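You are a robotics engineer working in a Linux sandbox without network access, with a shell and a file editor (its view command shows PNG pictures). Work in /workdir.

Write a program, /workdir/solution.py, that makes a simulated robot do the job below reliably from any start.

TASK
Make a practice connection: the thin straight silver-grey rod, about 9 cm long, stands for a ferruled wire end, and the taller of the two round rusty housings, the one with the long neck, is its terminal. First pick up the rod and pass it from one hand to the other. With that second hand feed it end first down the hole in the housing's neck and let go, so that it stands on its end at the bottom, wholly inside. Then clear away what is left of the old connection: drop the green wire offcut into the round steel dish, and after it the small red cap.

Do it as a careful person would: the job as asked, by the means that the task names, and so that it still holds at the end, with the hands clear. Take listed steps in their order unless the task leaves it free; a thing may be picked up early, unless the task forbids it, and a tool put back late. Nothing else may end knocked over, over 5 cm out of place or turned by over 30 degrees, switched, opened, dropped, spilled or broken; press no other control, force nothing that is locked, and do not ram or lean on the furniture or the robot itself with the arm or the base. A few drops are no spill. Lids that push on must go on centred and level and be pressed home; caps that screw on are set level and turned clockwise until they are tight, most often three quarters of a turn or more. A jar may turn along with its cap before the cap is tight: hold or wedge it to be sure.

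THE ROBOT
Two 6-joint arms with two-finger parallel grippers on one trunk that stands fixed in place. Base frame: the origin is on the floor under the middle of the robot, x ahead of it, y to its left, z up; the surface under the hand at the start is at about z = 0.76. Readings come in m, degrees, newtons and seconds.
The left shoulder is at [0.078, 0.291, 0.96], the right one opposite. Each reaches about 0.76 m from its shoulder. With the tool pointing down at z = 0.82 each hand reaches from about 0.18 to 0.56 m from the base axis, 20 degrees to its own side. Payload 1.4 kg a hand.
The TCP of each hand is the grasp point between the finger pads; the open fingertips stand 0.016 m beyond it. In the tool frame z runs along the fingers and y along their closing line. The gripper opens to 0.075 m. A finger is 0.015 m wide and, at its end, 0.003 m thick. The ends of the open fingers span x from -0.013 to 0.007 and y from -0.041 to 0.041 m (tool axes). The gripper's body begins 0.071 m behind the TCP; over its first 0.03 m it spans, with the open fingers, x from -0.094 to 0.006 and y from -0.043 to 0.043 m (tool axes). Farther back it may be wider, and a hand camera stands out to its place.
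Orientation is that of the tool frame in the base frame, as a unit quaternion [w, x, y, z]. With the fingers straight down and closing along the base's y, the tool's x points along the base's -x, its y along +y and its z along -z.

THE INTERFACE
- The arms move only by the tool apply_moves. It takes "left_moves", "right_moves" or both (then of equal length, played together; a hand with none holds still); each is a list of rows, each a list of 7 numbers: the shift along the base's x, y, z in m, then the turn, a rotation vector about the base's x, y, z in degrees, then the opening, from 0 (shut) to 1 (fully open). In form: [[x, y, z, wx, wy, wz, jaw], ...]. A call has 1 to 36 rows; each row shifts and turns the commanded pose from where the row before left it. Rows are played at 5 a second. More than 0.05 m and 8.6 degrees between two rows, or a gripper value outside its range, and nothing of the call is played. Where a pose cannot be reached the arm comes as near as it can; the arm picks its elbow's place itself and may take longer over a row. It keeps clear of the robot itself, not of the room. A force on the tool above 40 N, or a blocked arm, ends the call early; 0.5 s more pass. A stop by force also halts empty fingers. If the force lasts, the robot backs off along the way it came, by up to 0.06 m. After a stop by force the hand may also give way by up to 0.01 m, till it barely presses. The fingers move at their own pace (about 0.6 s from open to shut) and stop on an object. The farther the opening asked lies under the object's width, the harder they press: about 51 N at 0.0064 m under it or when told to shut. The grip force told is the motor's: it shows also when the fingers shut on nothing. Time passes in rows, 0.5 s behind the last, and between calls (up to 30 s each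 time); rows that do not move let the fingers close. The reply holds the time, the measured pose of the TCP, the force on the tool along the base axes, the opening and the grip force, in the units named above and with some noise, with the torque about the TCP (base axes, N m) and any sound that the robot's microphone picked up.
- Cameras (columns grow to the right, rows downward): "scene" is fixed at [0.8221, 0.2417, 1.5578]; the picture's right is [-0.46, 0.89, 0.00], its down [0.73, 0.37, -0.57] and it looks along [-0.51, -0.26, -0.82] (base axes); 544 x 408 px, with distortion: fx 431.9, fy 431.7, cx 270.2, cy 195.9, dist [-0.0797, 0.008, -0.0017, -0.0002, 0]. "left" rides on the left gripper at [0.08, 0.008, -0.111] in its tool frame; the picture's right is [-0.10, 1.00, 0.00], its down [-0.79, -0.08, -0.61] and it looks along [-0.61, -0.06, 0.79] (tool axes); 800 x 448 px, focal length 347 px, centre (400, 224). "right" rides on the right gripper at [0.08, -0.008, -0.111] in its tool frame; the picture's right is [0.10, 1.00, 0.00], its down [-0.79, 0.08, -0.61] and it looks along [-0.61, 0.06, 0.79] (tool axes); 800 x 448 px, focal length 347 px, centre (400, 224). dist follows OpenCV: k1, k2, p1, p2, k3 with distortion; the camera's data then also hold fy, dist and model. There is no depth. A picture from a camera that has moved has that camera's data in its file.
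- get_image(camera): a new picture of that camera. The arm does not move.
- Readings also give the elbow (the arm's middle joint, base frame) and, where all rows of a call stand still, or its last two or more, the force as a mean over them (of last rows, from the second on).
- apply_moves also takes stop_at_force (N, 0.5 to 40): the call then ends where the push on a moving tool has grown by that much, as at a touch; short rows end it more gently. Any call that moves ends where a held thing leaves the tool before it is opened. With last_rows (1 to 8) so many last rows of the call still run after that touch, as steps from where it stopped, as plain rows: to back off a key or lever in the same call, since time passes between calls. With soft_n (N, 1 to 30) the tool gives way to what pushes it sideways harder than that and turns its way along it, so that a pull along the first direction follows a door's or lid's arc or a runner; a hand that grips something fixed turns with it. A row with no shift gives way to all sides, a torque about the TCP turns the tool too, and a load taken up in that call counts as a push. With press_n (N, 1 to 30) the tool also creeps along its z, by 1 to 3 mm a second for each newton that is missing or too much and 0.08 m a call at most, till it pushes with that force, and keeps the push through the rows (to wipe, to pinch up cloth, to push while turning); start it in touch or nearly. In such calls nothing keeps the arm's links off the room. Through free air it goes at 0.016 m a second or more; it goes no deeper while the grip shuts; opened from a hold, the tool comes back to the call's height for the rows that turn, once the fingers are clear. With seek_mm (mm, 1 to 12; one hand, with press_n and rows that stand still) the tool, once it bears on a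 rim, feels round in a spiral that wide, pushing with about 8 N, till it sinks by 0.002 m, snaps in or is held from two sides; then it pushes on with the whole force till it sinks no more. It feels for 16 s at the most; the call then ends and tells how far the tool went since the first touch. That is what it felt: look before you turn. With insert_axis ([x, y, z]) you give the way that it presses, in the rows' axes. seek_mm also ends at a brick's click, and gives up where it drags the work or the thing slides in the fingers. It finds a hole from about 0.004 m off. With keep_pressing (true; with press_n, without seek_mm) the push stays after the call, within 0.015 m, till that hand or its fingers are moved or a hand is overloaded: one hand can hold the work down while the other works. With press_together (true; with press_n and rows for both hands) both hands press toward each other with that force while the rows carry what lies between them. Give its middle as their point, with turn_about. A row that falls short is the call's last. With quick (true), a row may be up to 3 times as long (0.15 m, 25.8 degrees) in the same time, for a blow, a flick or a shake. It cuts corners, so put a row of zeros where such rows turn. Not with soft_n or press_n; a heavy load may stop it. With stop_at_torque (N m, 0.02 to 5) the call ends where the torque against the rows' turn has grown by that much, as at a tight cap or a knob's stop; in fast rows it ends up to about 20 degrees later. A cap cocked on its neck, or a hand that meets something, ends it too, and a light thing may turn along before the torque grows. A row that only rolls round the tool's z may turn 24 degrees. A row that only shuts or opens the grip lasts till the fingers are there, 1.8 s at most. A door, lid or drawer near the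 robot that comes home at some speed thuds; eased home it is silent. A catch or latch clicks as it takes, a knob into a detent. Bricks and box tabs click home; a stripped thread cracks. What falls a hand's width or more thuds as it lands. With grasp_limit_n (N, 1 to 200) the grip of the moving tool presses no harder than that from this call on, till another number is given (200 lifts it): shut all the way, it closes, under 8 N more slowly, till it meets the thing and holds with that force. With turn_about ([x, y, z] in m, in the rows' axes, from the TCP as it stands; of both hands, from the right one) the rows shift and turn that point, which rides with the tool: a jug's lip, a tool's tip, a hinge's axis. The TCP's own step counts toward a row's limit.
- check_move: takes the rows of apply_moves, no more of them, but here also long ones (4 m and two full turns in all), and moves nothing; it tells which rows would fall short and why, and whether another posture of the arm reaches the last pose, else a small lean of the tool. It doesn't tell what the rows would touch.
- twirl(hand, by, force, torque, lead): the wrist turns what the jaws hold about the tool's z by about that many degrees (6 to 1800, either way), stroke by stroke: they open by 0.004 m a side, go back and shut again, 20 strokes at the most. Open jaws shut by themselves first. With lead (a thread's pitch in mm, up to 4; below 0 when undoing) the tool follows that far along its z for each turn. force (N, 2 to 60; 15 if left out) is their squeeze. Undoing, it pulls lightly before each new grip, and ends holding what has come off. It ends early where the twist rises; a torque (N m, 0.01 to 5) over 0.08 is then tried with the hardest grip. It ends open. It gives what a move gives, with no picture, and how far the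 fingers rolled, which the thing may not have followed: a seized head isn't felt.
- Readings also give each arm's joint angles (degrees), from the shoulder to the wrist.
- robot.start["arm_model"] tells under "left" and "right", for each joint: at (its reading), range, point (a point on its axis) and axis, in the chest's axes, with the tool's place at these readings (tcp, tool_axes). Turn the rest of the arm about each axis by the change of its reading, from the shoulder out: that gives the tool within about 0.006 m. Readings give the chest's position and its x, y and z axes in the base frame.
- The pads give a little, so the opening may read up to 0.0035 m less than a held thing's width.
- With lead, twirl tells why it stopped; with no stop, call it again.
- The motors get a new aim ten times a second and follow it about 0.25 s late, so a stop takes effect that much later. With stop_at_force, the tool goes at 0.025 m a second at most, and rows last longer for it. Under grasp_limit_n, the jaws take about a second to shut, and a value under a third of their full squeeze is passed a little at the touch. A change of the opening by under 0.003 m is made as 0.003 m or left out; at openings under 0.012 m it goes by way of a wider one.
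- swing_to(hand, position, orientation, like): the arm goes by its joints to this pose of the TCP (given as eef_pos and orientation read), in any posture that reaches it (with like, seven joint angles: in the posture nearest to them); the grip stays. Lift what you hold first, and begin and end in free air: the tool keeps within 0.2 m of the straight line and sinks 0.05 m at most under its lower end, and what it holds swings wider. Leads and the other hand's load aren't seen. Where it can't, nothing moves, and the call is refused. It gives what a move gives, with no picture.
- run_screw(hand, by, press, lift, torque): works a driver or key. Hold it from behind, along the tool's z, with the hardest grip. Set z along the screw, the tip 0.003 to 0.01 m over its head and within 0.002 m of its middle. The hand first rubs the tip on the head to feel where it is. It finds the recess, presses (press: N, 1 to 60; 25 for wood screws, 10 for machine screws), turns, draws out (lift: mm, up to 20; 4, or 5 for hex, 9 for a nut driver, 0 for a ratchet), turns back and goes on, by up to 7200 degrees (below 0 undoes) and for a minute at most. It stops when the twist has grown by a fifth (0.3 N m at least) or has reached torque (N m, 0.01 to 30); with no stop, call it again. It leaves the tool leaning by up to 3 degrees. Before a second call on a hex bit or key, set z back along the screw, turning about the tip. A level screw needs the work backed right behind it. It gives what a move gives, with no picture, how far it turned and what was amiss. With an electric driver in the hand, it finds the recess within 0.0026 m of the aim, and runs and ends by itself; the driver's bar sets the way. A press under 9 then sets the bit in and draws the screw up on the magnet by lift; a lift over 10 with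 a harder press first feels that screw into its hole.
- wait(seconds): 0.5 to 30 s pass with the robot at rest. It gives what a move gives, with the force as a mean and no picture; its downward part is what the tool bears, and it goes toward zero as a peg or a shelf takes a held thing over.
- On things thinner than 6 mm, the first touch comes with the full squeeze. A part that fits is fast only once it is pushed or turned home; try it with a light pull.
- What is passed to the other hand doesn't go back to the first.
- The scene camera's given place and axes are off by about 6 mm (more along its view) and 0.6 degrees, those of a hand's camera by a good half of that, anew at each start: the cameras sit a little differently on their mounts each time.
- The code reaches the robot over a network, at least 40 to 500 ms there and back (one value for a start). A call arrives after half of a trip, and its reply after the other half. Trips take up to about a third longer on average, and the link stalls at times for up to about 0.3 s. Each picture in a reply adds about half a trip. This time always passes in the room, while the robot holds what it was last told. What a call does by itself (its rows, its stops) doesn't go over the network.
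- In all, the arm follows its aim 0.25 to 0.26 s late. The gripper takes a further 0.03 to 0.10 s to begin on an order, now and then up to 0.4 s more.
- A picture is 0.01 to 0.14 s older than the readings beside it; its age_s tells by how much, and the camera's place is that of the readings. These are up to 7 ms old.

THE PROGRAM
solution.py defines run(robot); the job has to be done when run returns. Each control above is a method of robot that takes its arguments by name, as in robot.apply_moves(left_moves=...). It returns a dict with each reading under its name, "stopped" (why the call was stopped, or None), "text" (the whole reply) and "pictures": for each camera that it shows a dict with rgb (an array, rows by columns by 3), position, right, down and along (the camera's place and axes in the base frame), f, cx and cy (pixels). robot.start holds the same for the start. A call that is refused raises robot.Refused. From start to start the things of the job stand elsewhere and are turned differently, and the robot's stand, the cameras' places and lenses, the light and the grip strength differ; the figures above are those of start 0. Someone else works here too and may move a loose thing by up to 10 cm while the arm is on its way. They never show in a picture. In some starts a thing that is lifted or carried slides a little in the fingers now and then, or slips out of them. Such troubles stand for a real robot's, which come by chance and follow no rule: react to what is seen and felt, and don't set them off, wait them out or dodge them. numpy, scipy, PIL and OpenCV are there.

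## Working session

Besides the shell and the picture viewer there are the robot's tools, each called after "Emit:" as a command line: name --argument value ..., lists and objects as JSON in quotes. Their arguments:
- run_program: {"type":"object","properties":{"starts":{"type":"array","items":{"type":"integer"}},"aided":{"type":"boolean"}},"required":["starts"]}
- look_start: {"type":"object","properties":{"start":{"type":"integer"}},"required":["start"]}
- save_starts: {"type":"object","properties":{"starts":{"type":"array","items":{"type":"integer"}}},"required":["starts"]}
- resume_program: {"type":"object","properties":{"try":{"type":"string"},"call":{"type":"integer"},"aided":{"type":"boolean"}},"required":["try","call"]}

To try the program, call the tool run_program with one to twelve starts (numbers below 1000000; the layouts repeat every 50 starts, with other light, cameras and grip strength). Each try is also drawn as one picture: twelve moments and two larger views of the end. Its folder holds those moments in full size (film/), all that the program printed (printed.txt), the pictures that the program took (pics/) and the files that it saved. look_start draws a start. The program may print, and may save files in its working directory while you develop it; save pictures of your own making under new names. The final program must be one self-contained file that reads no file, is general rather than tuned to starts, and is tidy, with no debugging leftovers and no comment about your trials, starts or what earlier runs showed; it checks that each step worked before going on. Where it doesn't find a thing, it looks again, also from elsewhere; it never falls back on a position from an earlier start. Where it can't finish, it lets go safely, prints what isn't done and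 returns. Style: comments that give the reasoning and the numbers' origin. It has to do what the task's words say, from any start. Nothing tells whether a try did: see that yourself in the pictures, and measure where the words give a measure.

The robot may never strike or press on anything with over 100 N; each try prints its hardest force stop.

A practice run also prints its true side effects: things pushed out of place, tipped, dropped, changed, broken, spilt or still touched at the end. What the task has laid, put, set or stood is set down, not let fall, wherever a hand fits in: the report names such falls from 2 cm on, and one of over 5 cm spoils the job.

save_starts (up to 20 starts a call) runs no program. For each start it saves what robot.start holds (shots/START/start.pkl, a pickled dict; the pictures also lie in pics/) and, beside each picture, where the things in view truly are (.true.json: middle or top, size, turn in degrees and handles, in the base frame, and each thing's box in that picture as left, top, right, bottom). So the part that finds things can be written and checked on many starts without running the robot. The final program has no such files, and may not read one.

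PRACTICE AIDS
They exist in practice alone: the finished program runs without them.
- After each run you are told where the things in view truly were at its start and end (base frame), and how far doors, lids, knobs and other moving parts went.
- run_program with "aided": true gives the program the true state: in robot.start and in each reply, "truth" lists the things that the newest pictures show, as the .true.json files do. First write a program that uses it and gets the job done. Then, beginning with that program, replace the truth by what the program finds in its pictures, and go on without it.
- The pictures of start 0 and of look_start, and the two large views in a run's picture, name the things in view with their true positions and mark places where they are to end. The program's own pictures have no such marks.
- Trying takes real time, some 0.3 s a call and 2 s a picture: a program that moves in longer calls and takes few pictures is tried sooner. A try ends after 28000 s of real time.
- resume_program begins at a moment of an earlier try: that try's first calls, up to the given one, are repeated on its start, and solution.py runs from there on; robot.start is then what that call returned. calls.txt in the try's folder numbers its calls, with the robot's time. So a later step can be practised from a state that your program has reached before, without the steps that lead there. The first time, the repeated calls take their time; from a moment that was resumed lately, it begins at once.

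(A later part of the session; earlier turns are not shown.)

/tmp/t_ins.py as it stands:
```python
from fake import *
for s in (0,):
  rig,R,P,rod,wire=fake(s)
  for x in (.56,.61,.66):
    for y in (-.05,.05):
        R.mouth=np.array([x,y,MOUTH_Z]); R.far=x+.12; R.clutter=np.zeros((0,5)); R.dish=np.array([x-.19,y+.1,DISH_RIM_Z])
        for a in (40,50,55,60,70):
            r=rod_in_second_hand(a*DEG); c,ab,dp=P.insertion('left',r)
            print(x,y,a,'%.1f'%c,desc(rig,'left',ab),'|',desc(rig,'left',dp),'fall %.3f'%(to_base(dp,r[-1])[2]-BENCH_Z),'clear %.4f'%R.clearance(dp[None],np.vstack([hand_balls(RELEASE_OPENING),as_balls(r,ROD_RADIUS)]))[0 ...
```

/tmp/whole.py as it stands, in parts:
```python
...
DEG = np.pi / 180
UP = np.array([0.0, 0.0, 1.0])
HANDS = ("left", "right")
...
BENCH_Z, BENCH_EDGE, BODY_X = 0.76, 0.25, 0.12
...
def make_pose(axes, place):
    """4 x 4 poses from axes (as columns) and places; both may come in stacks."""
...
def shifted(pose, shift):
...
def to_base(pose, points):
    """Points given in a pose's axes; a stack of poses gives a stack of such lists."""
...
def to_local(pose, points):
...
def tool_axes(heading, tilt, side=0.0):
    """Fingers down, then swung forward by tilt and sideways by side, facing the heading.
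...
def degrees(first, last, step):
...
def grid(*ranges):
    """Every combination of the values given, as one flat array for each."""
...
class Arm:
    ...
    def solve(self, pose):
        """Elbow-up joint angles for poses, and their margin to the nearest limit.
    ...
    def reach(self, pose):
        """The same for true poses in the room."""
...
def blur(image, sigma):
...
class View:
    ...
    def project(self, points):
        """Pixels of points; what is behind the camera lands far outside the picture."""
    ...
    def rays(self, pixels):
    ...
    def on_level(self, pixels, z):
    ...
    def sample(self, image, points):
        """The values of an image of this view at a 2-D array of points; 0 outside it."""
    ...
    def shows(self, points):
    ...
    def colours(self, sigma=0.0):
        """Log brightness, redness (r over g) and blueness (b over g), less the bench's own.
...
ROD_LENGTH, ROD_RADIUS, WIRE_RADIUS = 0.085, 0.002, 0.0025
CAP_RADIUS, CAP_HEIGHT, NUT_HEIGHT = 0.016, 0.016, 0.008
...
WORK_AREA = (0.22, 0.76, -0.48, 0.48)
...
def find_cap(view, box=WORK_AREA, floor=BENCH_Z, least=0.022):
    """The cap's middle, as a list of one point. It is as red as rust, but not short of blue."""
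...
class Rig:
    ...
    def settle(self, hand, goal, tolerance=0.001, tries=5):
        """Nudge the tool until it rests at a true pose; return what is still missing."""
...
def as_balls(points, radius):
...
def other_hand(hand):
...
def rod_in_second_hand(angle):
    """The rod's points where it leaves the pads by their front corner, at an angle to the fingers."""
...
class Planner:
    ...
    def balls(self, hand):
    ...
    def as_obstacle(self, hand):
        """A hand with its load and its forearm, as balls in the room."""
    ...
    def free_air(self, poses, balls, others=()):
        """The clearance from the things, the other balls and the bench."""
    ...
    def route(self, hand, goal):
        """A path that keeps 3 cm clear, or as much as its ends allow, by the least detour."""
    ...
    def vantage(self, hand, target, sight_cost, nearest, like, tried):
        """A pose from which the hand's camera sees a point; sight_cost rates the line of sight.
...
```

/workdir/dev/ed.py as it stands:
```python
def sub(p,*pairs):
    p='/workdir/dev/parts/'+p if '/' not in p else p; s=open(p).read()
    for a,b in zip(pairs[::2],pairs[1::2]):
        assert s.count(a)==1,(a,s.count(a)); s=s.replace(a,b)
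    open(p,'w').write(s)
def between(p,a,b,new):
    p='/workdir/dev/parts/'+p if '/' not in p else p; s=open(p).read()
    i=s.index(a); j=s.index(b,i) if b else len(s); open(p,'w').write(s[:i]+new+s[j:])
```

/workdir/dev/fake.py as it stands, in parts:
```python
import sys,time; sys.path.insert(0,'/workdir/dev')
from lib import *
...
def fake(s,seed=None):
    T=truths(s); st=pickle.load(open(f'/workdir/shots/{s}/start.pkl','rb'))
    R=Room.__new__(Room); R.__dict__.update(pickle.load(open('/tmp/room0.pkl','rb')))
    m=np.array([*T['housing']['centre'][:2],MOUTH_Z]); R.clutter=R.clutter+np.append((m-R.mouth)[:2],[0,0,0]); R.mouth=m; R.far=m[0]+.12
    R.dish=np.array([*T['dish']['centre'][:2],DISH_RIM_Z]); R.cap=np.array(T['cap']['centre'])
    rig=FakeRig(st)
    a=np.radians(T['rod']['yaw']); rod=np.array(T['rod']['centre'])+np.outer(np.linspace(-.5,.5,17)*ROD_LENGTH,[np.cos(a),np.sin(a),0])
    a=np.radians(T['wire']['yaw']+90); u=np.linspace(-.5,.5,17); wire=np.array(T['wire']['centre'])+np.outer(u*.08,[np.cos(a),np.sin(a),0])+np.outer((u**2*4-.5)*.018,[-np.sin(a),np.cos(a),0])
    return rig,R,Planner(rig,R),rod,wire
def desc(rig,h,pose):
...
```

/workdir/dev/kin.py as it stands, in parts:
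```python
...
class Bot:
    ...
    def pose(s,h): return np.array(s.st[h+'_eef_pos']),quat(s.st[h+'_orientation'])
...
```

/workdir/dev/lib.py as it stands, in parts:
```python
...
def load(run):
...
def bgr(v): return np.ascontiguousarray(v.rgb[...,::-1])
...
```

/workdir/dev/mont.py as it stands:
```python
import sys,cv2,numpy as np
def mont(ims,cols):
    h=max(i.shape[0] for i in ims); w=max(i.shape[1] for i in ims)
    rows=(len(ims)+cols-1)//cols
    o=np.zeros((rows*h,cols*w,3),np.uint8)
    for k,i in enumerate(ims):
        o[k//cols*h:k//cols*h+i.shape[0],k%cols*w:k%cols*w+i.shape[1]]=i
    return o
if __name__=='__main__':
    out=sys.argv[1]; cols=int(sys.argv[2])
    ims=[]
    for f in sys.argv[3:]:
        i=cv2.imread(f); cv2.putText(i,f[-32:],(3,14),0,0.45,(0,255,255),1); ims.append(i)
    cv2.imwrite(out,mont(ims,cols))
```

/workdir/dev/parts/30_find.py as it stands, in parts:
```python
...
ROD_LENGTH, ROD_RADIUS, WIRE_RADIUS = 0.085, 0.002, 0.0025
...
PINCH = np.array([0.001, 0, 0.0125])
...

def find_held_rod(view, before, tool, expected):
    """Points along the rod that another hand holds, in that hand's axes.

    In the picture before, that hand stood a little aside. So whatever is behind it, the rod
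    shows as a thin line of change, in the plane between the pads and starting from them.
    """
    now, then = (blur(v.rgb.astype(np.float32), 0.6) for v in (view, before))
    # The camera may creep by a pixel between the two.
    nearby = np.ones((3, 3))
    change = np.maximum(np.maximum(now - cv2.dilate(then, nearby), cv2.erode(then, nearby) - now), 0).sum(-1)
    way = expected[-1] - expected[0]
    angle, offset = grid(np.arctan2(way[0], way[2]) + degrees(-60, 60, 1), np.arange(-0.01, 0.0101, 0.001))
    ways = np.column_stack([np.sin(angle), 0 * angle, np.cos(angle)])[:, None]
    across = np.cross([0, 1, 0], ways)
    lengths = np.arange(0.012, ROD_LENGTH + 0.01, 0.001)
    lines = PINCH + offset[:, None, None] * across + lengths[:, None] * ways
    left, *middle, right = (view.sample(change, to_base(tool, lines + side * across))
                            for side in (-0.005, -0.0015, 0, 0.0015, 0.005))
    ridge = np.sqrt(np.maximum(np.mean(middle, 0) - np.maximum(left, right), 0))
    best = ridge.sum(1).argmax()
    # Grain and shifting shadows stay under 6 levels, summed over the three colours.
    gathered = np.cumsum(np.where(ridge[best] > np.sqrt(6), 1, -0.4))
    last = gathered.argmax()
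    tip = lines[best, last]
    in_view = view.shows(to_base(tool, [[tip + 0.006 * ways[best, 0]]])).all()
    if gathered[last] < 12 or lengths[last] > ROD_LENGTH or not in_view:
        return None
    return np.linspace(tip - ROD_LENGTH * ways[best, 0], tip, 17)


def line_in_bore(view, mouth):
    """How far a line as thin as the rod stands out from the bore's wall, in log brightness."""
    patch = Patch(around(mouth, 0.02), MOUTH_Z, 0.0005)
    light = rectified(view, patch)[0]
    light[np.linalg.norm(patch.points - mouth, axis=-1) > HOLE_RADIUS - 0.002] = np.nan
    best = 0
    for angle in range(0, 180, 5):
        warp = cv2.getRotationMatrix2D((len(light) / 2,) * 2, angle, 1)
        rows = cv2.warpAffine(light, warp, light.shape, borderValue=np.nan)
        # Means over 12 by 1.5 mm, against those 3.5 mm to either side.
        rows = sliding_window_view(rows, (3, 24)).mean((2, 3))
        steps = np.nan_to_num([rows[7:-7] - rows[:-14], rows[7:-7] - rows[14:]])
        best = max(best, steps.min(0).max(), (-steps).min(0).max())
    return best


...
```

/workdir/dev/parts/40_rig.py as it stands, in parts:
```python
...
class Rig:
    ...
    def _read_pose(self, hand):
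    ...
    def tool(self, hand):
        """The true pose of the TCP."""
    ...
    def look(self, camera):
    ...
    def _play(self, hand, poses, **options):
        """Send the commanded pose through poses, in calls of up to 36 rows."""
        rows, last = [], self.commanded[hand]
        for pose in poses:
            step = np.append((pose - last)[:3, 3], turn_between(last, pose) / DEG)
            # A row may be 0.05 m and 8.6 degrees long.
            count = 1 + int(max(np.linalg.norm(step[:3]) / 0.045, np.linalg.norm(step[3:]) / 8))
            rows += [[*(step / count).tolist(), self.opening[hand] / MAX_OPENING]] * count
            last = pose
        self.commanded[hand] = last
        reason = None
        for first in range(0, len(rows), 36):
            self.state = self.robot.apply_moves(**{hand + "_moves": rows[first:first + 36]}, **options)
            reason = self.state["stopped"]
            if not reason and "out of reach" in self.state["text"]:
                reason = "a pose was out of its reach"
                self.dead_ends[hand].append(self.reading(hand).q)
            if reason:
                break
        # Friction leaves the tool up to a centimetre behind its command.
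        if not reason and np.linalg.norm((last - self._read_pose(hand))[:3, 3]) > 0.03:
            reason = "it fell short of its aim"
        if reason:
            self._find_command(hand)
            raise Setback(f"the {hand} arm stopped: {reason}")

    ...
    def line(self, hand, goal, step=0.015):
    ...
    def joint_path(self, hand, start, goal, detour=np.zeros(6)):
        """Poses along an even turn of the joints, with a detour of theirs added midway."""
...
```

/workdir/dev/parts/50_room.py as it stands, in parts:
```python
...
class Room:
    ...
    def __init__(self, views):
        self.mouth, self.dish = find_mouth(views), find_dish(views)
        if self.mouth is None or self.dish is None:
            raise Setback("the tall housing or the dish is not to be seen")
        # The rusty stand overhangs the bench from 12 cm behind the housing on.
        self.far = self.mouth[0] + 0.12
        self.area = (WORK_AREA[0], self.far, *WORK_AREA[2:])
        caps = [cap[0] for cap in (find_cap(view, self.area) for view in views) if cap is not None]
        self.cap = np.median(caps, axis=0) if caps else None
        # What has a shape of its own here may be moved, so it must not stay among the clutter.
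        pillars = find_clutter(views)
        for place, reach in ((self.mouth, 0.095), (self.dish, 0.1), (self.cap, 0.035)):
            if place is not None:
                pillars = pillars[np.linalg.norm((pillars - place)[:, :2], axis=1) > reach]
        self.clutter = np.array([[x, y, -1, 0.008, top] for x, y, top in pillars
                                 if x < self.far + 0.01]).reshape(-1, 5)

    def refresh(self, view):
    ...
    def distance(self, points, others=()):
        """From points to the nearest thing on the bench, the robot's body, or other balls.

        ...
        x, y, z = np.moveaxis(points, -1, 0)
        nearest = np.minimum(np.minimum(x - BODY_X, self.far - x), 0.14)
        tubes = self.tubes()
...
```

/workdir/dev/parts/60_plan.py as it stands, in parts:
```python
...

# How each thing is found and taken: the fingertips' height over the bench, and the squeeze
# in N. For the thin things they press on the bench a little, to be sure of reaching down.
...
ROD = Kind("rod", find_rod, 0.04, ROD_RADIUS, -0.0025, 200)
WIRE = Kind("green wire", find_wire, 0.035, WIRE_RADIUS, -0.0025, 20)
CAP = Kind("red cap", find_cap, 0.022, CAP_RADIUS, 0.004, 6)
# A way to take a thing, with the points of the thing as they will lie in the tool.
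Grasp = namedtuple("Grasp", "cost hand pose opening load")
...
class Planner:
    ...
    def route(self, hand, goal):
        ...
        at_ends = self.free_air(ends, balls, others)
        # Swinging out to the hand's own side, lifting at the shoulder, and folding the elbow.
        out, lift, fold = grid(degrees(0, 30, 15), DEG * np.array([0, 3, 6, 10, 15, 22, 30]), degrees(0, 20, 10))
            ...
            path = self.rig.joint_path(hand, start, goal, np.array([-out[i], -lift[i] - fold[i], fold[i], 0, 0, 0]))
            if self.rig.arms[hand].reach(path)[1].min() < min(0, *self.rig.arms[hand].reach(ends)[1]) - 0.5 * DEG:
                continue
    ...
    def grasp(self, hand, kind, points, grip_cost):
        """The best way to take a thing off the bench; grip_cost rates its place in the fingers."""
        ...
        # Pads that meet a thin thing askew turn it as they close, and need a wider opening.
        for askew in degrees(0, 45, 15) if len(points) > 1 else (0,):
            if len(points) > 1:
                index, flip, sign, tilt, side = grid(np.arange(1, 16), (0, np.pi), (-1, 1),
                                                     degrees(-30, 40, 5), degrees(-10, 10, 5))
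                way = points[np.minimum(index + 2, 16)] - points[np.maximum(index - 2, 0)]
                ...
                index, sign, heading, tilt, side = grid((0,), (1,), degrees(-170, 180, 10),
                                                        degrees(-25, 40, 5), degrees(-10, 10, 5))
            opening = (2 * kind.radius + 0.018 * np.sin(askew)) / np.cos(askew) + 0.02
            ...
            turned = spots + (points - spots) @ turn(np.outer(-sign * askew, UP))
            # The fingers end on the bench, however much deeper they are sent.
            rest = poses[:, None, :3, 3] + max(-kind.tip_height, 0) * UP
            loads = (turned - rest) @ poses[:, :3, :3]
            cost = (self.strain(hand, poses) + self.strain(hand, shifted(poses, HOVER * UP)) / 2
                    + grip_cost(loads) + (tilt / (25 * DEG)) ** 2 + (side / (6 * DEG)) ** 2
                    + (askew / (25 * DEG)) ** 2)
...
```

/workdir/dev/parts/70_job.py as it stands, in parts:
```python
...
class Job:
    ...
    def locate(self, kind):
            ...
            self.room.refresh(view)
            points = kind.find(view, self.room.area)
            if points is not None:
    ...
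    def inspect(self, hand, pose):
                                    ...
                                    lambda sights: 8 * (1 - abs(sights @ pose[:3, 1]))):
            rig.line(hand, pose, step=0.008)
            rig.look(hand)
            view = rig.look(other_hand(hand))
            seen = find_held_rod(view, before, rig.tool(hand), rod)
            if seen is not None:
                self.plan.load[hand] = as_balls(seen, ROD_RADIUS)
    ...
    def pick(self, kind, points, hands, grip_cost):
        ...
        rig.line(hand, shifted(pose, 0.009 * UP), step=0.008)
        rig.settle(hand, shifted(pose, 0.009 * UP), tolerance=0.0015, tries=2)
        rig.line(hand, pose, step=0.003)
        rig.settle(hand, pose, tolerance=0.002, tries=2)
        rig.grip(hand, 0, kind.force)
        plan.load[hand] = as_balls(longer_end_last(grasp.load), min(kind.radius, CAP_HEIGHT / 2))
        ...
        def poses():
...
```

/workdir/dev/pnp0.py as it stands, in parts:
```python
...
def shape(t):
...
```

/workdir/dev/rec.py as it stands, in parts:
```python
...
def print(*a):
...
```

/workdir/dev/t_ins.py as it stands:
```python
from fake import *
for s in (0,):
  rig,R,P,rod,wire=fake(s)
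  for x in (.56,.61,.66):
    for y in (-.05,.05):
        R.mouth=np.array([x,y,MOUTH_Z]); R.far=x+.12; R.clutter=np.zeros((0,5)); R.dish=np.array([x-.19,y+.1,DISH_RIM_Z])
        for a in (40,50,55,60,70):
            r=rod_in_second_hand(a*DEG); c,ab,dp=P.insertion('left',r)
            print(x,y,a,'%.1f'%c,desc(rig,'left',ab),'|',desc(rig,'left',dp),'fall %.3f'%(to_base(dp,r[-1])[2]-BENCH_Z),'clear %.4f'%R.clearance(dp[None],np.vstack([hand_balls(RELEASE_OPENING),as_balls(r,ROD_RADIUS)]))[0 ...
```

View /workdir/view/v.png

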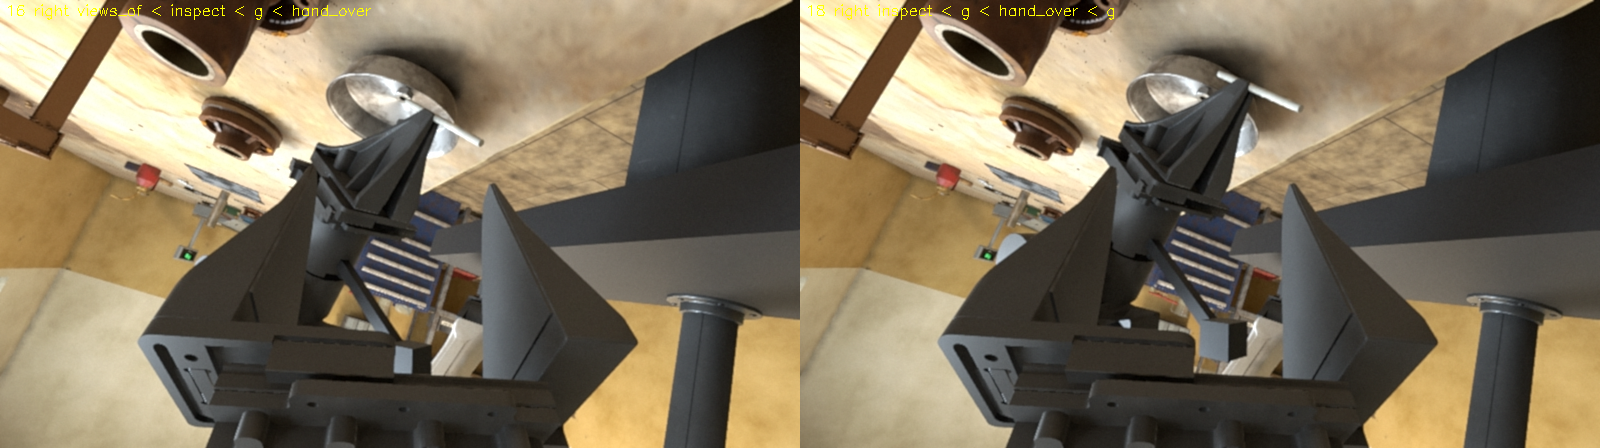

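```bash
cd /workdir; cat > /tmp/e3.py <<'E'
import sys; sys.path.insert(0,'/workdir/dev')
from ed import *
between('30_find.py','def find_held_rod','def line_in_bore','''def find_held_rod(view, before, tool, tool_before, expected):
    """Points along the rod that another hand holds, in that hand's axes.

    In the picture before, that hand stood a little aside. So whatever is behind it, the rod
    shows as two thin lines of change, in the plane between the pads and starting from them.
    """
    now, then = (blur(v.rgb.astype(np.float32), 0.6) for v in (view, before))
    # The camera may creep by a pixel between the two.
    nearby = np.ones((3, 3))
    change = np.maximum(np.maximum(now - cv2.dilate(then, nearby), cv2.erode(then, nearby) - now), 0)
    way = expected[-1] - expected[0]
    angle, offset = grid(np.arctan2(way[0], way[2]) + degrees(-45, 45, 1), np.arange(-0.01, 0.0101, 0.001))
    ways = np.column_stack([np.sin(angle), 0 * angle, np.cos(angle)])[:, None]
    across = np.cross([0, 1, 0], ways)
    lengths = np.arange(0.012, ROD_LENGTH + 0.01, 0.001)
    lines = PINCH + offset[:, None, None] * across + lengths[:, None] * ways

    def ridges(pose):
        left, *middle, right = (view.sample(change.sum(-1), to_base(pose, lines + side * across))
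                                for side in (-0.005, -0.0015, 0, 0.0015, 0.005))
        return np.sqrt(np.maximum(np.mean(middle, 0) - np.maximum(left, right), 0))

    ridge = ridges(tool)
    # A finger's edge may sweep a thin line too, but only one.
    best = (ridge.sum(1) ** 2 * ridges(tool_before).sum(1)).argmax()
    # Grain and shifting shadows stay under 6 levels, summed over the three colours.
    gathered = np.cumsum(np.where(ridge[best] > np.sqrt(6), 1, -0.4))
    last = gathered.argmax()
    tip = lines[best, last]
    in_view = view.shows(to_base(tool, [[tip + 0.006 * ways[best, 0]]])).all()
    if gathered[last] < 12 or lengths[last] > ROD_LENGTH or not in_view:
        return None
    return np.linspace(tip - ROD_LENGTH * ways[best, 0], tip, 17)


''')
sub('70_job.py','''            rig.line(hand, pose, step=0.008)
            rig.look(hand)
            view = rig.look(other_hand(hand))
            seen = find_held_rod(view, before, rig.tool(hand), rod)
''','''            start = rig.tool(hand)
            rig.line(hand, pose, step=0.008)
            back = np.linalg.inv(rig.tool(hand)) @ start
            rig.look(hand)
            view = rig.look(other_hand(hand))
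            seen = find_held_rod(view, before, rig.tool(hand), rig.tool(hand) @ back, rod)
''')
sub('40_rig.py','''        # Friction leaves the tool up to a centimetre behind its command.
        if not reason and np.linalg.norm((last - self._read_pose(hand))[:3, 3]) > 0.03:
            reason = "it fell short of its aim"
''','')
E
python3 /tmp/e3.py; cat > dev/t_held.py <<'E'
from lib import *
import re
for run in sys.argv[1:]:
    run=os.path.basename(run.rstrip('/')); D=load(run); V=D['V']
    for i,v in enumerate(V):
        if v.tag.startswith('views_of < inspect') and i+2<len(V):
            h=other_hand(v.camera); tool=V[i+2].tools[h]; back=np.linalg.inv(V[i+1].tools[h])@v.tools[h]
            tr=[t for t in (V[i+2].truth or [])+(V[i+1].truth or []) if 'welding' in t['name']]
            c=to_local(tool,tr[0]['centre']) if tr else None
            exp=rod_in_second_hand(40*DEG) if 'feed' in v.tag else np.linspace(PINCH,PINCH+[.05*(np.sign(c[0]) if c is not None else 1),0,0],17)
            r=find_held_rod(V[i+2],v,tool,tool@back,exp)
            print(run,i,h,'feed' if 'feed' in v.tag else 'pass',None if r is None else (r[[0,-1]][:,[0,2]].ravel()*1e3).round(1), None if r is None or c is None else ((r[8]-c)*1e3).round(1))
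E
cd dev; python3 t_held.py ../runs/010_* ../runs/008_* ../runs/009_start18; cat > t_route.py <<'E'
from fake import *
rig,R,P,rod,wire=fake(2)
P.load['right']=as_balls(np.linspace([-.03,0,.0135],[.055,0,.0135],17),.002); rig.gaps['right']=.003
G=make_pose(tool_axes(-68*DEG,-31*DEG,13*DEG),[.434,.102,.854]); rig.tools['right']=shifted(G,-.022*G[:3,2])
V=P.vantage('left',to_base(G,P.load['right'][12,:3]),lambda s:8*(1-abs(s@G[:3,1])),.21,rig.tool('left'),[]); print(desc(rig,'left',V))
path=rig.joint_path('left',rig.tool('left'),V); b=P.balls('left'); o=P.as_obstacle('right')
print(P.free_air(path,b,o),P.free_air(path,b), (to_base(path,b[:,:3])[...,0]-b[:,3]).min(1))
print(len(P.route('left',V)))
E
python3 t_route.py
```

```text
010_start1 16 right pass [-31.   12.5  54.   12.5] [-0.9  1.4  0.4]
010_start1 20 left feed [-4.2  1.5 44.5 71.2] [ 1.9  0.9 -0.4]
010_start11 16 right pass [-28.   12.   57.   13.5] [4.3 0.3 2.6]
010_start11 20 left feed [-1.4  5.6 47.4 75.2] [ 2.9  3.2 -0.3]
010_start13 16 right pass [-28.   15.   57.   13.5] [ 1.9 -0.1  0.5]
010_start13 20 left feed [-4.7  5.5 48.8 71.6] [-0.1  1.6  1.7]
010_start2 16 right pass [-29.9  17.   55.1  15.6] [-0.7  0.8  1.7]
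010_start2 20 left feed [-2.2  3.6 50.2 70.5] [ 1.3 -0.9  1.9]
010_start3 16 right pass [-27.   12.   58.   13.5] [1.5 1.6 0.1]
010_start3 20 left feed [-2.6  6.4 50.9 72.5] [0.7 3.1 0.8]
010_start5 16 right pass None None
010_start5 19 right pass None None
010_start5 22 right pass [ 33.5  -0.7 -42.2  37.9] [ 1.6 -0.7  0.1]
010_start5 26 left feed [-3.   0.8 43.3 72.1] [ 0.6 -0.7 -0.4]
010_start6 16 left pass [-15.9  15.4  69.   10.9] [17.4 -3.5  1. ]
010_start6 22 left pass [-27.   13.   58.   14.5] [ 2.9 -2.8  1.1]
010_start6 26 right feed [-3.3  1.1 39.2 74.7] [ 0.4 -2.9 -0.6]
010_start9 16 right pass [-29.   12.   56.   13.5] [-1.6 -0.1 -0.9]
010_start9 20 left feed [-5.   7.3 59.1 63. ] [ 0.8 -1.4 -0.2]
008_start0 16 right pass [-29.   14.   56.   12.5] [ 0.9  2.  -0.2]
008_start0 20 left feed [-1.   6.5 50.1 74.4] [ 1.  -2.1  0.1]
009_start18 16 right pass [-30.9  10.3  53.9  16.2] [-3.4 -0.2 -1.2]
009_start18 20 left feed [-6.8  6.1 53.3 66.2] [-0.5  0.2  1.8]
p[0.323 0.105 0.953] h-15 s30 t40 m44
[ 0.036  0.039  0.044  0.05   0.056  0.061  0.059  0.031  0.003 -0.008  0.001  0.011  0.022  0.031  0.032  0.032] [0.036 0.039 0.044 0.05  0.056 0.061 0.064 0.065 0.064 0.06  0.055 0.048 0.042 0.037 0.033 0.032] [0.156 0.159 0.164 0.17  0.176 0.181 0.184 0.185 0.184 0.18  0.175 0.168 0.162 0.157 0.153 0.152]
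16
```

```bash
cd /workdir; cat > dev/v_held.py <<'E'
from lib import *
tiles=[]
for a in sys.argv[1:]:
    run,i=a.split(':'); i=int(i); D=load(run); V=D['V']; v=V[i]; h=other_hand(v.camera); tool=V[i+2].tools[h]; view=V[i+2]
    now, then = (blur(x.rgb.astype(np.float32), 0.6) for x in (view, v)); nb=np.ones((3,3))
    ch=np.maximum(np.maximum(now - cv2.dilate(then, nb), cv2.erode(then, nb) - now), 0).sum(-1)
    c=view.project(to_base(tool,PINCH)).astype(int); x0=np.clip(c[0]-160,0,480); y0=np.clip(c[1]-100,0,248)
    im=bgr(view).copy()
    for p in view.project(to_base(tool,[PINCH,PINCH+[.05,0,0],PINCH-[.05,0,0]])): cv2.circle(im,tuple(p.astype(int).tolist()),2,(0,255,0),-1)
    tiles.append(np.hstack([x[y0:y0+200,x0:x0+320] for x in (bgr(v),im,cv2.cvtColor(np.clip(np.sqrt(ch)*25,0,255).astype(np.uint8),cv2.COLOR_GRAY2BGR))]))
cv2.imwrite('/workdir/view/v.png',cv2.resize(np.vstack(tiles),None,fx=1.3,fy=1.3))
E
cd dev; python3 v_held.py 010_start6:16 010_start5:16 010_start5:19 010_start5:22; grep "pick\|inspect" ../runs/010_start5/trace.txt | cut -c1-150
```

```text
[54 t104 v16] pick: rod right p[ 0.585 -0.114  0.814] h74 s-4 t25 m12 root [32.1  0.3  2. ] tip [-46.7   0.3  38.8] gap 0.0027
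[82 t142 v25] inspect: right root [31.8  0.  -4.1] tip [-41.8   0.   38.4] gap 0.0027 err [-0.  -1.8  0.3]
[101 t176 v29] inspect: left root [-1.4  0.   1.1] tip [43.6  0.  73.2] gap 0.0027 err [-1.1 -0.2 -1.3]
[136 t238 v35] pick: green wire left p[0.565 0.178 0.812] h91 s1 t-10 m21 root [39.4 -8.5 20.6] tip [-36.8 -13.6   7.2] gap 0.0031
[167 t292 v41] pick: red cap left p[ 0.366 -0.003  0.818] h-50 s0 t5 m38 root [ 1. -0. 12.] tip [ 1. -0. 12.] gap 0.0311
```

View /workdir/view/v.png

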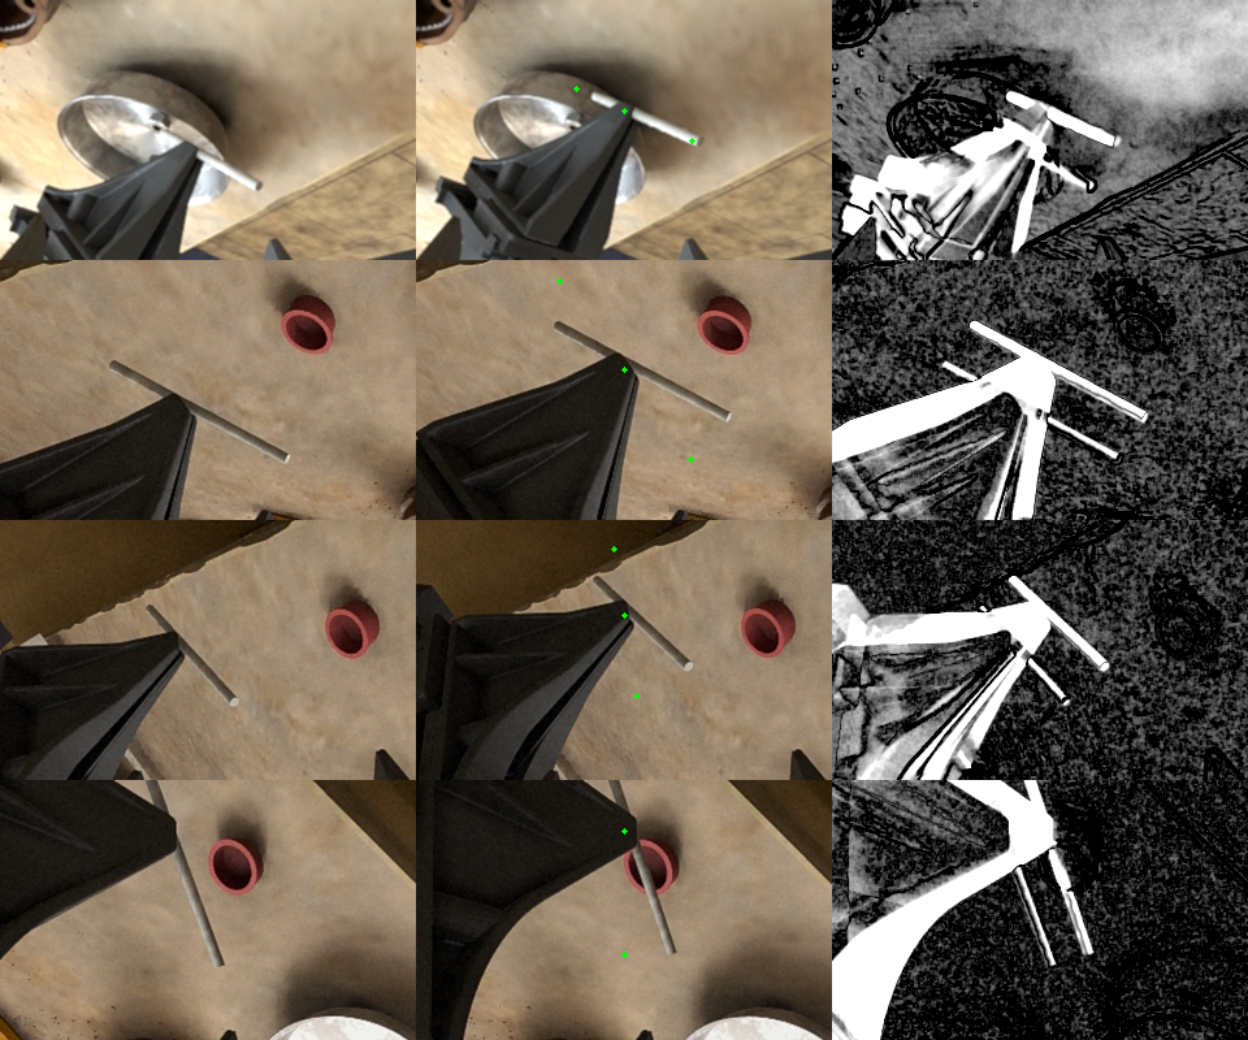

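```bash
cd /workdir; cat > /tmp/e4.py <<'E'
import sys; sys.path.insert(0,'/workdir/dev')
from ed import *
between('30_find.py','    ridge = ridges(tool)','    last = gathered','''    ridge, ridge_before = ridges(tool), ridges(tool_before)
    # A finger's edge may sweep a thin line too, but only one.
    best = (ridge.sum(1) ** 2 * ridge_before.sum(1)).argmax()
    # The rod ends where the lines fade; grain and shifting shadows give about 2 here.
    strength = (ridge[best] + ridge_before[best]) / 2
    gathered = np.cumsum(np.where(strength > max(2.5, np.percentile(strength, 85) / 2), 1, -0.5))
''')
sub('30_find.py','''    if gathered[last] < 12 or''','''    print(strength.round().astype(int).tolist(), gathered[last]) if globals().get('SHOW') else 0  #DEV
    if gathered[last] < 10 or''')
E
python3 /tmp/e4.py; cd dev; sed -i 's/^import re/import re, lib; lib.SHOW=os.environ.get("SHOW")/; s/np.linspace(PINCH,PINCH+\[.05\*(np.sign(c\[0\]) if c is not None else 1),0,0\],17)/np.linspace(PINCH,PINCH+(unit((c-PINCH)*[1,0,1]) if c is not None else [-.8,0,.4]),17)/' t_held.py;  python3 t_held.py ../runs/010_* ../runs/008_* ../runs/009_start18; SHOW=1 python3 t_held.py ../runs/010_start[56] | tr -d ' '
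```

```text
010_start1 16 right pass [-32.   12.5  53.   12.5] [-1.9  1.4  0.4]
010_start1 20 left feed [-4.8  0.7 43.9 70.3] [ 1.3  0.9 -1.3]
010_start11 16 right pass [-28.   13.8  57.   13. ] [4.3 0.3 3.3]
010_start11 20 left feed [-2.5  4.  46.2 73.6] [ 1.7  3.2 -1.9]
010_start13 16 right pass [-32.   14.9  53.   13.8] [-2.1 -0.1  0.6]
010_start13 20 left feed [-5.3  4.7 48.2 70.8] [-0.8  1.6  0.9]
010_start2 16 right pass [-31.9  17.2  53.1  15.4] [-2.7  0.8  1.7]
010_start2 20 left feed [-3.4  2.  48.9 69. ] [ 0.1 -0.9  0.3]
010_start3 16 right pass [-27.   13.7  58.   13. ] [1.5 1.6 0.8]
010_start3 20 left feed [-3.3  5.7 50.2 71.7] [0.1 3.1 0. ]
010_start5 16 right pass [ 33.8  -0.1 -42.7  37. ] [ 0.5 -1.   0.4]
010_start5 19 right pass [ 32.7  -0.2 -43.1  38.3] [-0.2 -0.5  0.1]
010_start5 22 right pass [ 33.6  -0.6 -42.3  37.8] [ 1.6 -0.7  0.1]
010_start5 26 left feed [-3.   0.8 43.3 72.1] [ 0.6 -0.7 -0.4]
010_start6 16 left pass [-32.8  16.3  52.   11.8] [ 0.4 -3.5  1.8]
010_start6 22 left pass [-28.   13.1  57.   14.3] [ 1.9 -2.8  1. ]
010_start6 26 right feed [-3.8  0.2 38.7 73.9] [-0.1 -2.9 -1.4]
010_start9 16 right pass [-30.9  15.3  54.   13.1] [-3.5 -0.1  0.6]
010_start9 20 left feed [-5.   7.3 59.1 63. ] [ 0.8 -1.4 -0.2]
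008_start0 16 right pass [-30.   14.2  55.   12.3] [-0.1  2.  -0.2]
008_start0 20 left feed [-1.6  5.7 49.5 73.6] [ 0.4 -2.1 -0.7]
009_start18 16 right pass [-29.9  10.4  54.9  16.1] [-2.4 -0.2 -1.1]
009_start18 20 left feed [-7.5  5.4 52.6 65.5] [-1.2  0.2  1.1]
[5,6,5,5,5,8,9,9,9,9,9,9,8,8,7,8,9,9,9,9,9,9,9,9,9,9,9,10,9,9,10,10,10,9,10,10,10,4,5,2,1,1,1,1,1,0,0,0,0,0,1,1,1,1,1,0,1,1,1,1,1,0,0,1,0,0,0,1,0,0,0,0,0,0,1,1,0,1,0,0,0,1,0]37.5
010_start516rightpass[33.8-0.1-42.737.][0.5-1.0.4]
[6,6,6,6,6,6,6,10,10,9,9,9,9,10,10,10,10,10,10,10,10,10,10,10,10,10,11,11,11,10,10,10,10,10,10,8,3,6,8,6,2,0,1,1,1,1,1,0,1,0,1,1,1,0,1,0,1,0,0,0,0,0,0,1,1,0,0,1,1,1,1,0,0,1,1,0,0,1,0,1,1,0,0]38.5
010_start519rightpass[32.7-0.2-43.138.3][-0.2-0.50.1]
[6,7,9,11,11,11,11,11,11,11,10,7,8,8,8,8,9,9,9,9,10,9,9,9,9,9,10,10,9,9,9,10,9,10,10,10,10,10,8,1,0,0,0,0,0,1,1,0,0,0,0,0,0,0,0,0,0,0,0,0,0,0,1,2,1,0,0,0,0,0,0,0,0,0,0,1,1,0,1,0,0,0,0]39.0
010_start522rightpass[33.6-0.6-42.337.8][1.6-0.70.1]
[14,13,10,11,11,13,12,12,14,14,15,15,14,14,13,12,13,12,12,12,14,13,11,11,12,13,12,12,13,13,12,10,9,9,10,12,12,12,11,9,7,10,11,11,11,12,12,12,13,13,13,13,12,13,14,14,13,12,12,12,12,8,2,1,0,0,1,0,0,1,1,1,1,1,0,0,0,0,0,0,0,0,0]62.0
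010_start526leftfeed[-3.0.843.372.1][0.6-0.7-0.4]
[10,13,17,15,10,10,10,12,14,13,13,14,15,16,16,16,15,14,14,14,14,15,15,15,14,15,14,14,14,13,13,13,12,12,12,11,11,11,10,8,5,5,4,3,2,1,1,0,1,1,0,0,1,1,1,3,1,1,1,1,1,1,1,2,3,2,1,0,0,0,0,0,0,0,0,0,0,0,1,2,0,0,1]40.0
010_start616leftpass[-32.816.352.11.8][0.4-3.51.8]
[10,10,12,13,13,12,11,11,11,11,10,10,10,10,10,13,13,12,12,12,12,12,13,13,13,12,12,12,12,13,13,14,13,13,12,13,14,14,15,15,14,13,10,8,7,5,1,0,0,0,1,1,1,0,0,1,1,1,1,0,0,0,0,1,0,0,0,1,1,1,0,1,1,1,1,0,0,0,1,1,0,1,0]45.0
010_start622leftpass[-28.13.157.14.3][1.9-2.81.]
[13,14,13,13,14,13,13,13,13,14,14,14,14,13,11,11,11,10,10,10,10,9,9,8,8,8,8,7,8,9,8,8,9,9,8,8,8,8,8,8,7,9,9,9,9,9,10,10,10,10,10,8,6,6,6,6,7,7,7,7,7,6,2,1,1,0,0,0,1,1,0,0,1,0,0,0,1,0,0,0,0,0,0]55.0
010_start626rightfeed[-3.80.238.773.9][-0.1-2.9-1.4]
```

```bash
cd /workdir; python3 - <<'E'
import sys; sys.path.insert(0,'/workdir/dev')
from ed import *
sub('30_find.py','strength > max(2.5, np.percentile(strength, 85) / 2)','strength > np.clip(np.percentile(strength, 85) / 2, 2.5, 4.5)',
'''    print(strength.round().astype(int).tolist(), gathered[last]) if globals().get('SHOW') else 0  #DEV
''','')
from lib import *
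D=load('010_start11'); V=D['V']
a=cv2.resize(bgr(V[28])[250:408,0:280],None,fx=2.835,fy=2.835)[:448]; a=np.pad(a,((0,448-a.shape[0]),(0,800-a.shape[1]),(0,0)))
cv2.imwrite('view/v.png',np.vstack([np.hstack([a,bgr(V[21])]),np.hstack([bgr(V[22]),bgr(V[27])])]))
E
```

```text
(no output)
```

View /workdir/view/v.png

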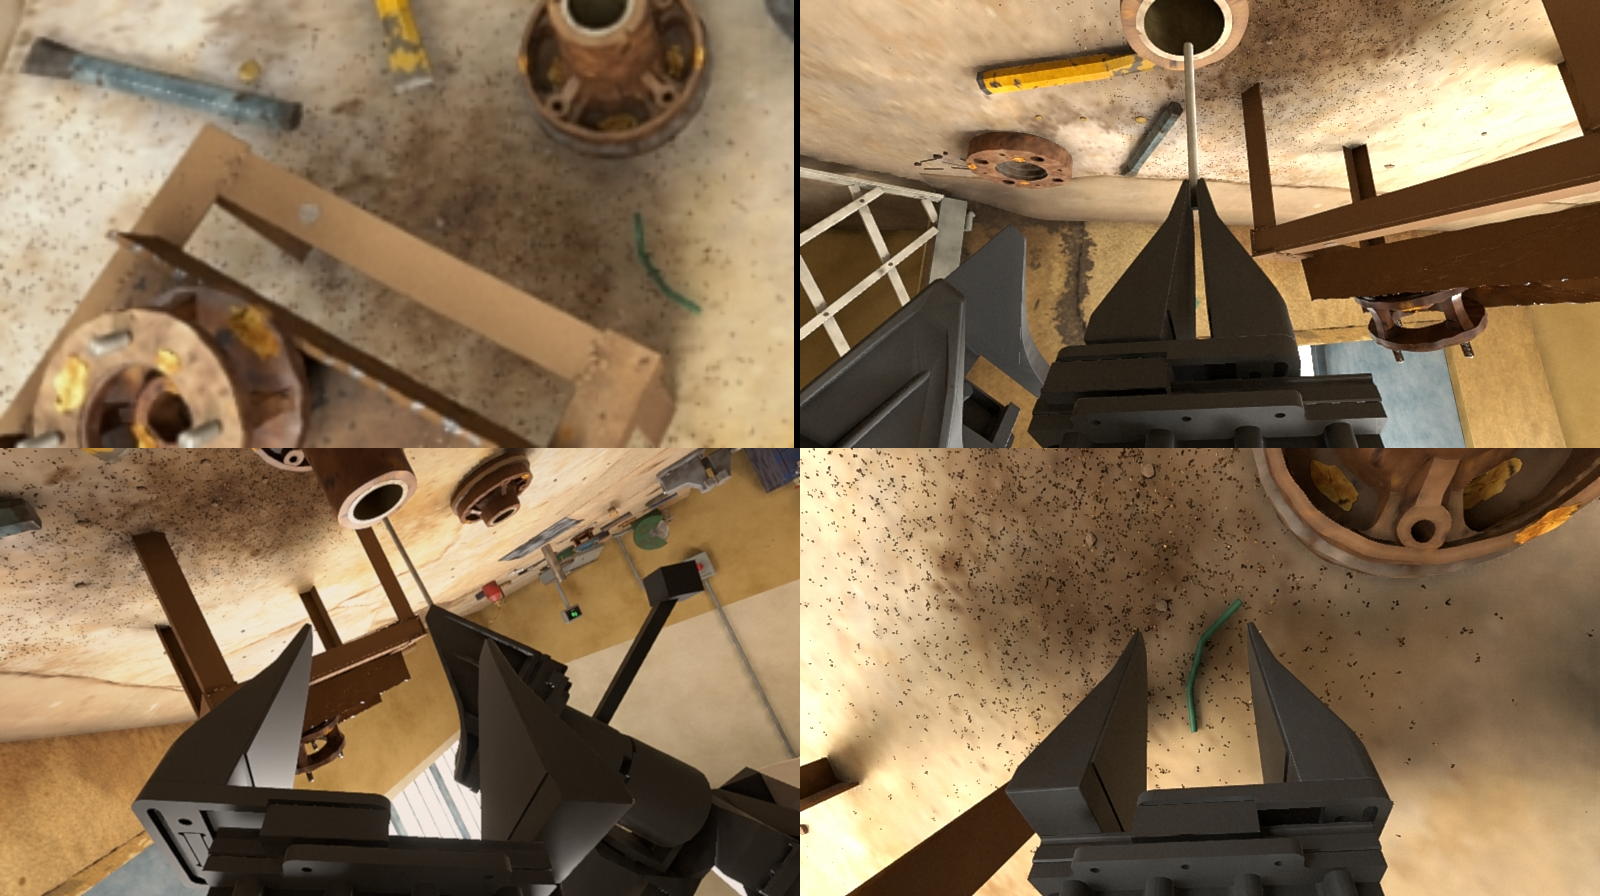

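```bash
cd /workdir; python3 - <<'E'
import sys; sys.path.insert(0,'/workdir/dev')
from lib import *
D=load('010_start11'); V=D['V']
def tri(obs):
    A=0;b=0
    for v,p in obs:
        r=v.rays(np.array(p,float)); M=np.eye(3)-np.outer(r,r); A=A+M; b=b+M@v.pose[:3,3]
    x=np.linalg.solve(A,b); return x,[ (v.project(x)-p).round(1).tolist() for v,p in obs]
print(tri([(V[28],(73,293)),(V[21],(455,255))]))
print(tri([(V[28],(231.7,375.2)),(V[22],(428,178))]))
print(V[21].on_level(np.array([450.,88]),.76),V[22].on_level(np.array([[135.,85],[165,85],[358,80],[380,82]]),.76))
E
for s in 0 2 5 9; do python3 -c "
import json
for c in ('scene',):
  print($s,[(t['name'],t['centre'],t.get('size')) for t in json.load(open('/workdir/shots/$s/pics/000_%s.true.json'%c))['things'] if any(k in t['name'] for k in ('stand','tall bear','stool','hub','tray','short'))])"; done
```

```text
(array([ 0.775, -0.076,  0.959]), [[0.6, 1.3], [-1.8, 1.1]])
(array([0.698, 0.195, 0.951]), [[2.1, -0.6], [-2.0, 1.1]])
[ 0.776 -0.06   0.76 ] [[ 0.775 -0.071  0.76 ]
 [ 0.774 -0.045  0.76 ]
 [ 0.75   0.223  0.76 ]
 [ 0.752  0.279  0.76 ]]
0 [('tall bearing housing', [0.56, 0.0, 0.819], [0.137, 0.137, 0.118])]
2 [('tall bearing housing', [0.56, -0.05, 0.819], [0.137, 0.137, 0.118])]
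5 [('tall bearing housing', [0.61, 0.05, 0.819], [0.137, 0.137, 0.118])]
9 [('tall bearing housing', [0.61, -0.05, 0.819], [0.137, 0.137, 0.118])]
```

```bash
cd /workdir; cat > /tmp/e5.py <<'E'
import sys; sys.path.insert(0,'/workdir/dev')
from ed import *
sub('50_room.py','''        # The rusty stand overhangs the bench from 12 cm behind the housing on.
        self.far = self.mouth[0] + 0.12
        self.area = (WORK_AREA[0], self.far, *WORK_AREA[2:])
        caps = [cap[0] for cap in (find_cap(view, self.area) for view in views) if cap is not None]
''','''        # The rusty stand behind the housing overhangs the bench, so it is not found as clutter.
        # Triangulated, its nearest corner lies 13.5 cm beyond the mouth and 20 cm to the left.
        self.corner = self.mouth + [0.135, 0.2, 0]
        caps = [cap[0] for cap in map(find_cap, views) if cap is not None]
''',
'''                                 if x < self.far + 0.01]).reshape(-1, 5)
''','''                                 if self.before_stand(x, y) > -0.01]).reshape(-1, 5)

    def before_stand(self, x, y):
        """The distance from a wedge that takes in the stand, whose front recedes by 1 in 4."""
        return self.corner[0] + abs(y - self.corner[1]) / 4 - x
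''',
'''np.minimum(x - BODY_X, self.far - x), 0.14)''','''np.minimum(x - BODY_X, self.before_stand(x, y)), 0.14)''')
sub('70_job.py','kind.find(view, self.room.area)','kind.find(view)')
sub('60_plan.py','''                                                     degrees(-30, 40, 5), degrees(-10, 10, 5))''','''                                                     degrees(-30, 42, 3), degrees(-3, 3, 3))''',
'''                                                        degrees(-25, 40, 5), degrees(-10, 10, 5))''','''                                                        degrees(-24, 42, 3), degrees(-3, 3, 3))''',
'''for askew in degrees(0, 45, 15) if''','''for askew in degrees(0, 50, 10) if''',
'''(side / (6 * DEG)) ** 2''','''(side / (3 * DEG)) ** 2''')
between('60_plan.py','        # Swinging out to','            if self.rig.arms[hand].reach(path)','''        # First swinging out to the hand's own side, lifting at the shoulder and folding the
        # elbow; where none of these will do, any way round.
        out, lift, fold = grid(degrees(0, 30, 15), DEG * np.array([0, 3, 6, 10, 15, 22, 30]), degrees(0, 20, 10))
        usual = np.pad(np.column_stack([-out, -lift - fold, fold]), ((0, 0), (0, 3)))
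        unusual = np.random.default_rng(0).normal(size=(300, 6)) * DEG * np.array([12, 15, 20, 25, 20, 25])
        best = -np.inf, None
        for detour in [*usual[np.argsort(out + lift + fold)], *unusual[np.argsort(abs(unusual).sum(1))]]:
            path = self.rig.joint_path(hand, start, goal, detour)
''')
E
python3 /tmp/e5.py; sed -i 's/R.far=m\[0\]+.12/R.corner=m+[.135,.2,0]/' dev/fake.py; sed -i 's/R.far=x+.12/R.corner=R.mouth+[.135,.2,0]/' dev/t_ins.py; cat > dev/t_far.py <<'E'
from fake import *
from multiprocessing import Pool
def one(s):
    rig,R,P,rod,wire=fake(s); out=[]
    for kind,pts,gc in ((ROD,rod,cost_for_passing),(WIRE,wire,cost_for_carrying)):
        g=min([P.grasp(h,kind,pts,gc) for h in HANDS],key=lambda g:g.cost)
        out.append(f"{g.hand[0]} {g.cost:.1f} o{g.opening*1e3:.0f} {desc(rig,g.hand,g.pose)}" if g.cost>2.2 else '-')
    return f"{s} "+' | '.join(out)
with Pool(2) as p:
    for l in p.map(one,range(40)):
        if l.count('-')!=2 or 'p[' in l: print(l)
E
cd dev; time python3 t_far.py; python3 t_route.py | tail -1
```

```text
1 - | l 3.2 o32 p[0.61  0.151 0.774] h-63 s0 t33 m17
5 r 3.5 o31 p[ 0.591 -0.115  0.774] h69 s0 t30 m15 | -
6 - | l 3.5 o32 p[0.586 0.083 0.774] h-70 s0 t33 m17
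11 - | l 5.8 o32 p[0.646 0.138 0.774] h-60 s3 t42 m16
18 - | l 5.8 o36 p[0.665 0.243 0.774] h29 s0 t39 m14
19 - | l 3.8 o32 p[0.618 0.13  0.774] h-61 s0 t36 m16
24 - | l 2.3 o28 p[0.631 0.232 0.774] h4 s0 t30 m25
34 - | l 3.1 o32 p[0.587 0.139 0.773] h96 s0 t-24 m14
37 - | l 3.1 o32 p[0.597 0.116 0.774] h-60 s-0 t30 m18
39 - | l 3.7 o28 p[0.604 0.135 0.773] h99 s0 t-30 m11
30
real	0m13.444s
user	0m24.059s
sys	0m1.930s
```

```bash
cd /workdir; cat > /tmp/e6.py <<'E'
import sys; sys.path.insert(0,'/workdir/dev')
from ed import *
between('60_plan.py','# How each thing is found','# A way to take','''# How each thing is found and taken: the fingertips' height over the bench, how much deeper
# the soft arm is sent so that they surely get there, and the squeeze in N.
Kind = namedtuple("Kind", "name find least_seen radius tip_height press force")
ROD = Kind("rod", find_rod, 0.04, ROD_RADIUS, 0, 0.008, 200)
WIRE = Kind("green wire", find_wire, 0.035, WIRE_RADIUS, 0, 0.008, 20)
CAP = Kind("red cap", find_cap, 0.022, CAP_RADIUS, 0.004, 0, 6)
''')
sub('60_plan.py','''            # The fingers end on the bench, however much deeper they are sent.
            rest = poses[:, None, :3, 3] + max(-kind.tip_height, 0) * UP
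            loads = (turned - rest) @ poses[:, :3, :3]
''','''            loads = (turned - poses[:, None, :3, 3]) @ poses[:, :3, :3]
''')
sub('70_job.py','''        rig.line(hand, pose, step=0.003)
        rig.settle(hand, pose, tolerance=0.002, tries=2)
''','''        rig.line(hand, shifted(pose, -kind.press * UP), step=0.003)
        rig.settle(hand, shifted(pose, -kind.press * UP), tolerance=kind.press + 0.0018, tries=2)
''','''        rig.settle(hand, shifted(pose, 0.009 * UP), tolerance=0.0015, tries=2)
''','''        rig.settle(hand, shifted(pose, 0.009 * UP), tolerance=0.002, tries=2)
''')
E
python3 /tmp/e6.py; cat > dev/t_false.py <<'E'
from lib import *
from multiprocessing import Pool
N={'welding':find_rod,'green wire':find_wire,'red thread':find_cap}
def one(run):
    D=load(run); out=[]; last={}; n=dict.fromkeys(N,0); tot=0
    for i,v in enumerate(D['V']):
        for t in (v.truth or D['start'].get('truth') or []): last[t['name']]=np.array(t['centre'])
        if i>1 and (i<14 or 'views_of_bench' in v.tag) and i<60:
            tot+=1
            for k,f in N.items():
                p=f(v); tr=[c for nm,c in last.items() if k in nm]
                if p is not None:
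                    n[k]+=1
                    if not tr or np.linalg.norm((p.mean(0)-tr[0])[:2])>.02: out.append(f'FALSE {i} {v.camera} {k} {p.mean(0)} true {tr}')
    return f'{run} {tot} {list(n.values())} '+'; '.join(out)
with Pool(2) as p:
    for l in p.map(one,[os.path.basename(r.rstrip('/')) for r in sys.argv[1:]]): print(l)
E
cd dev; time python3 t_false.py ../runs/010_* ../runs/009_start11 ../runs/009_start18 ../runs/008_start0
```

```text
multiprocessing.pool.RemoteTraceback: 
"""
Traceback (most recent call last):
  File "/workdir/dev/t_false.py", line 7, in one
    for t in (v.truth or D['start'].get('truth') or []): last[t['name']]=np.array(t['centre'])
                                                                                  ~^^^^^^^^^^
KeyError: 'centre'
"""

The above exception was the direct cause of the following exception:

Traceback (most recent call last):
  File "/workdir/dev/t_false.py", line 17, in <module>
    for l in p.map(one,[os.path.basename(r.rstrip('/')) for r in sys.argv[1:]]): print(l)
             ~~~~~^^^^^^^^^^^^^^^^^^^^^^^^^^^^^^^^^^^^^^^^^^^^^^^^^^^^^^^^^^^^^
KeyError: 'centre'

real	0m5.280s
user	0m8.617s
sys	0m1.313s
```

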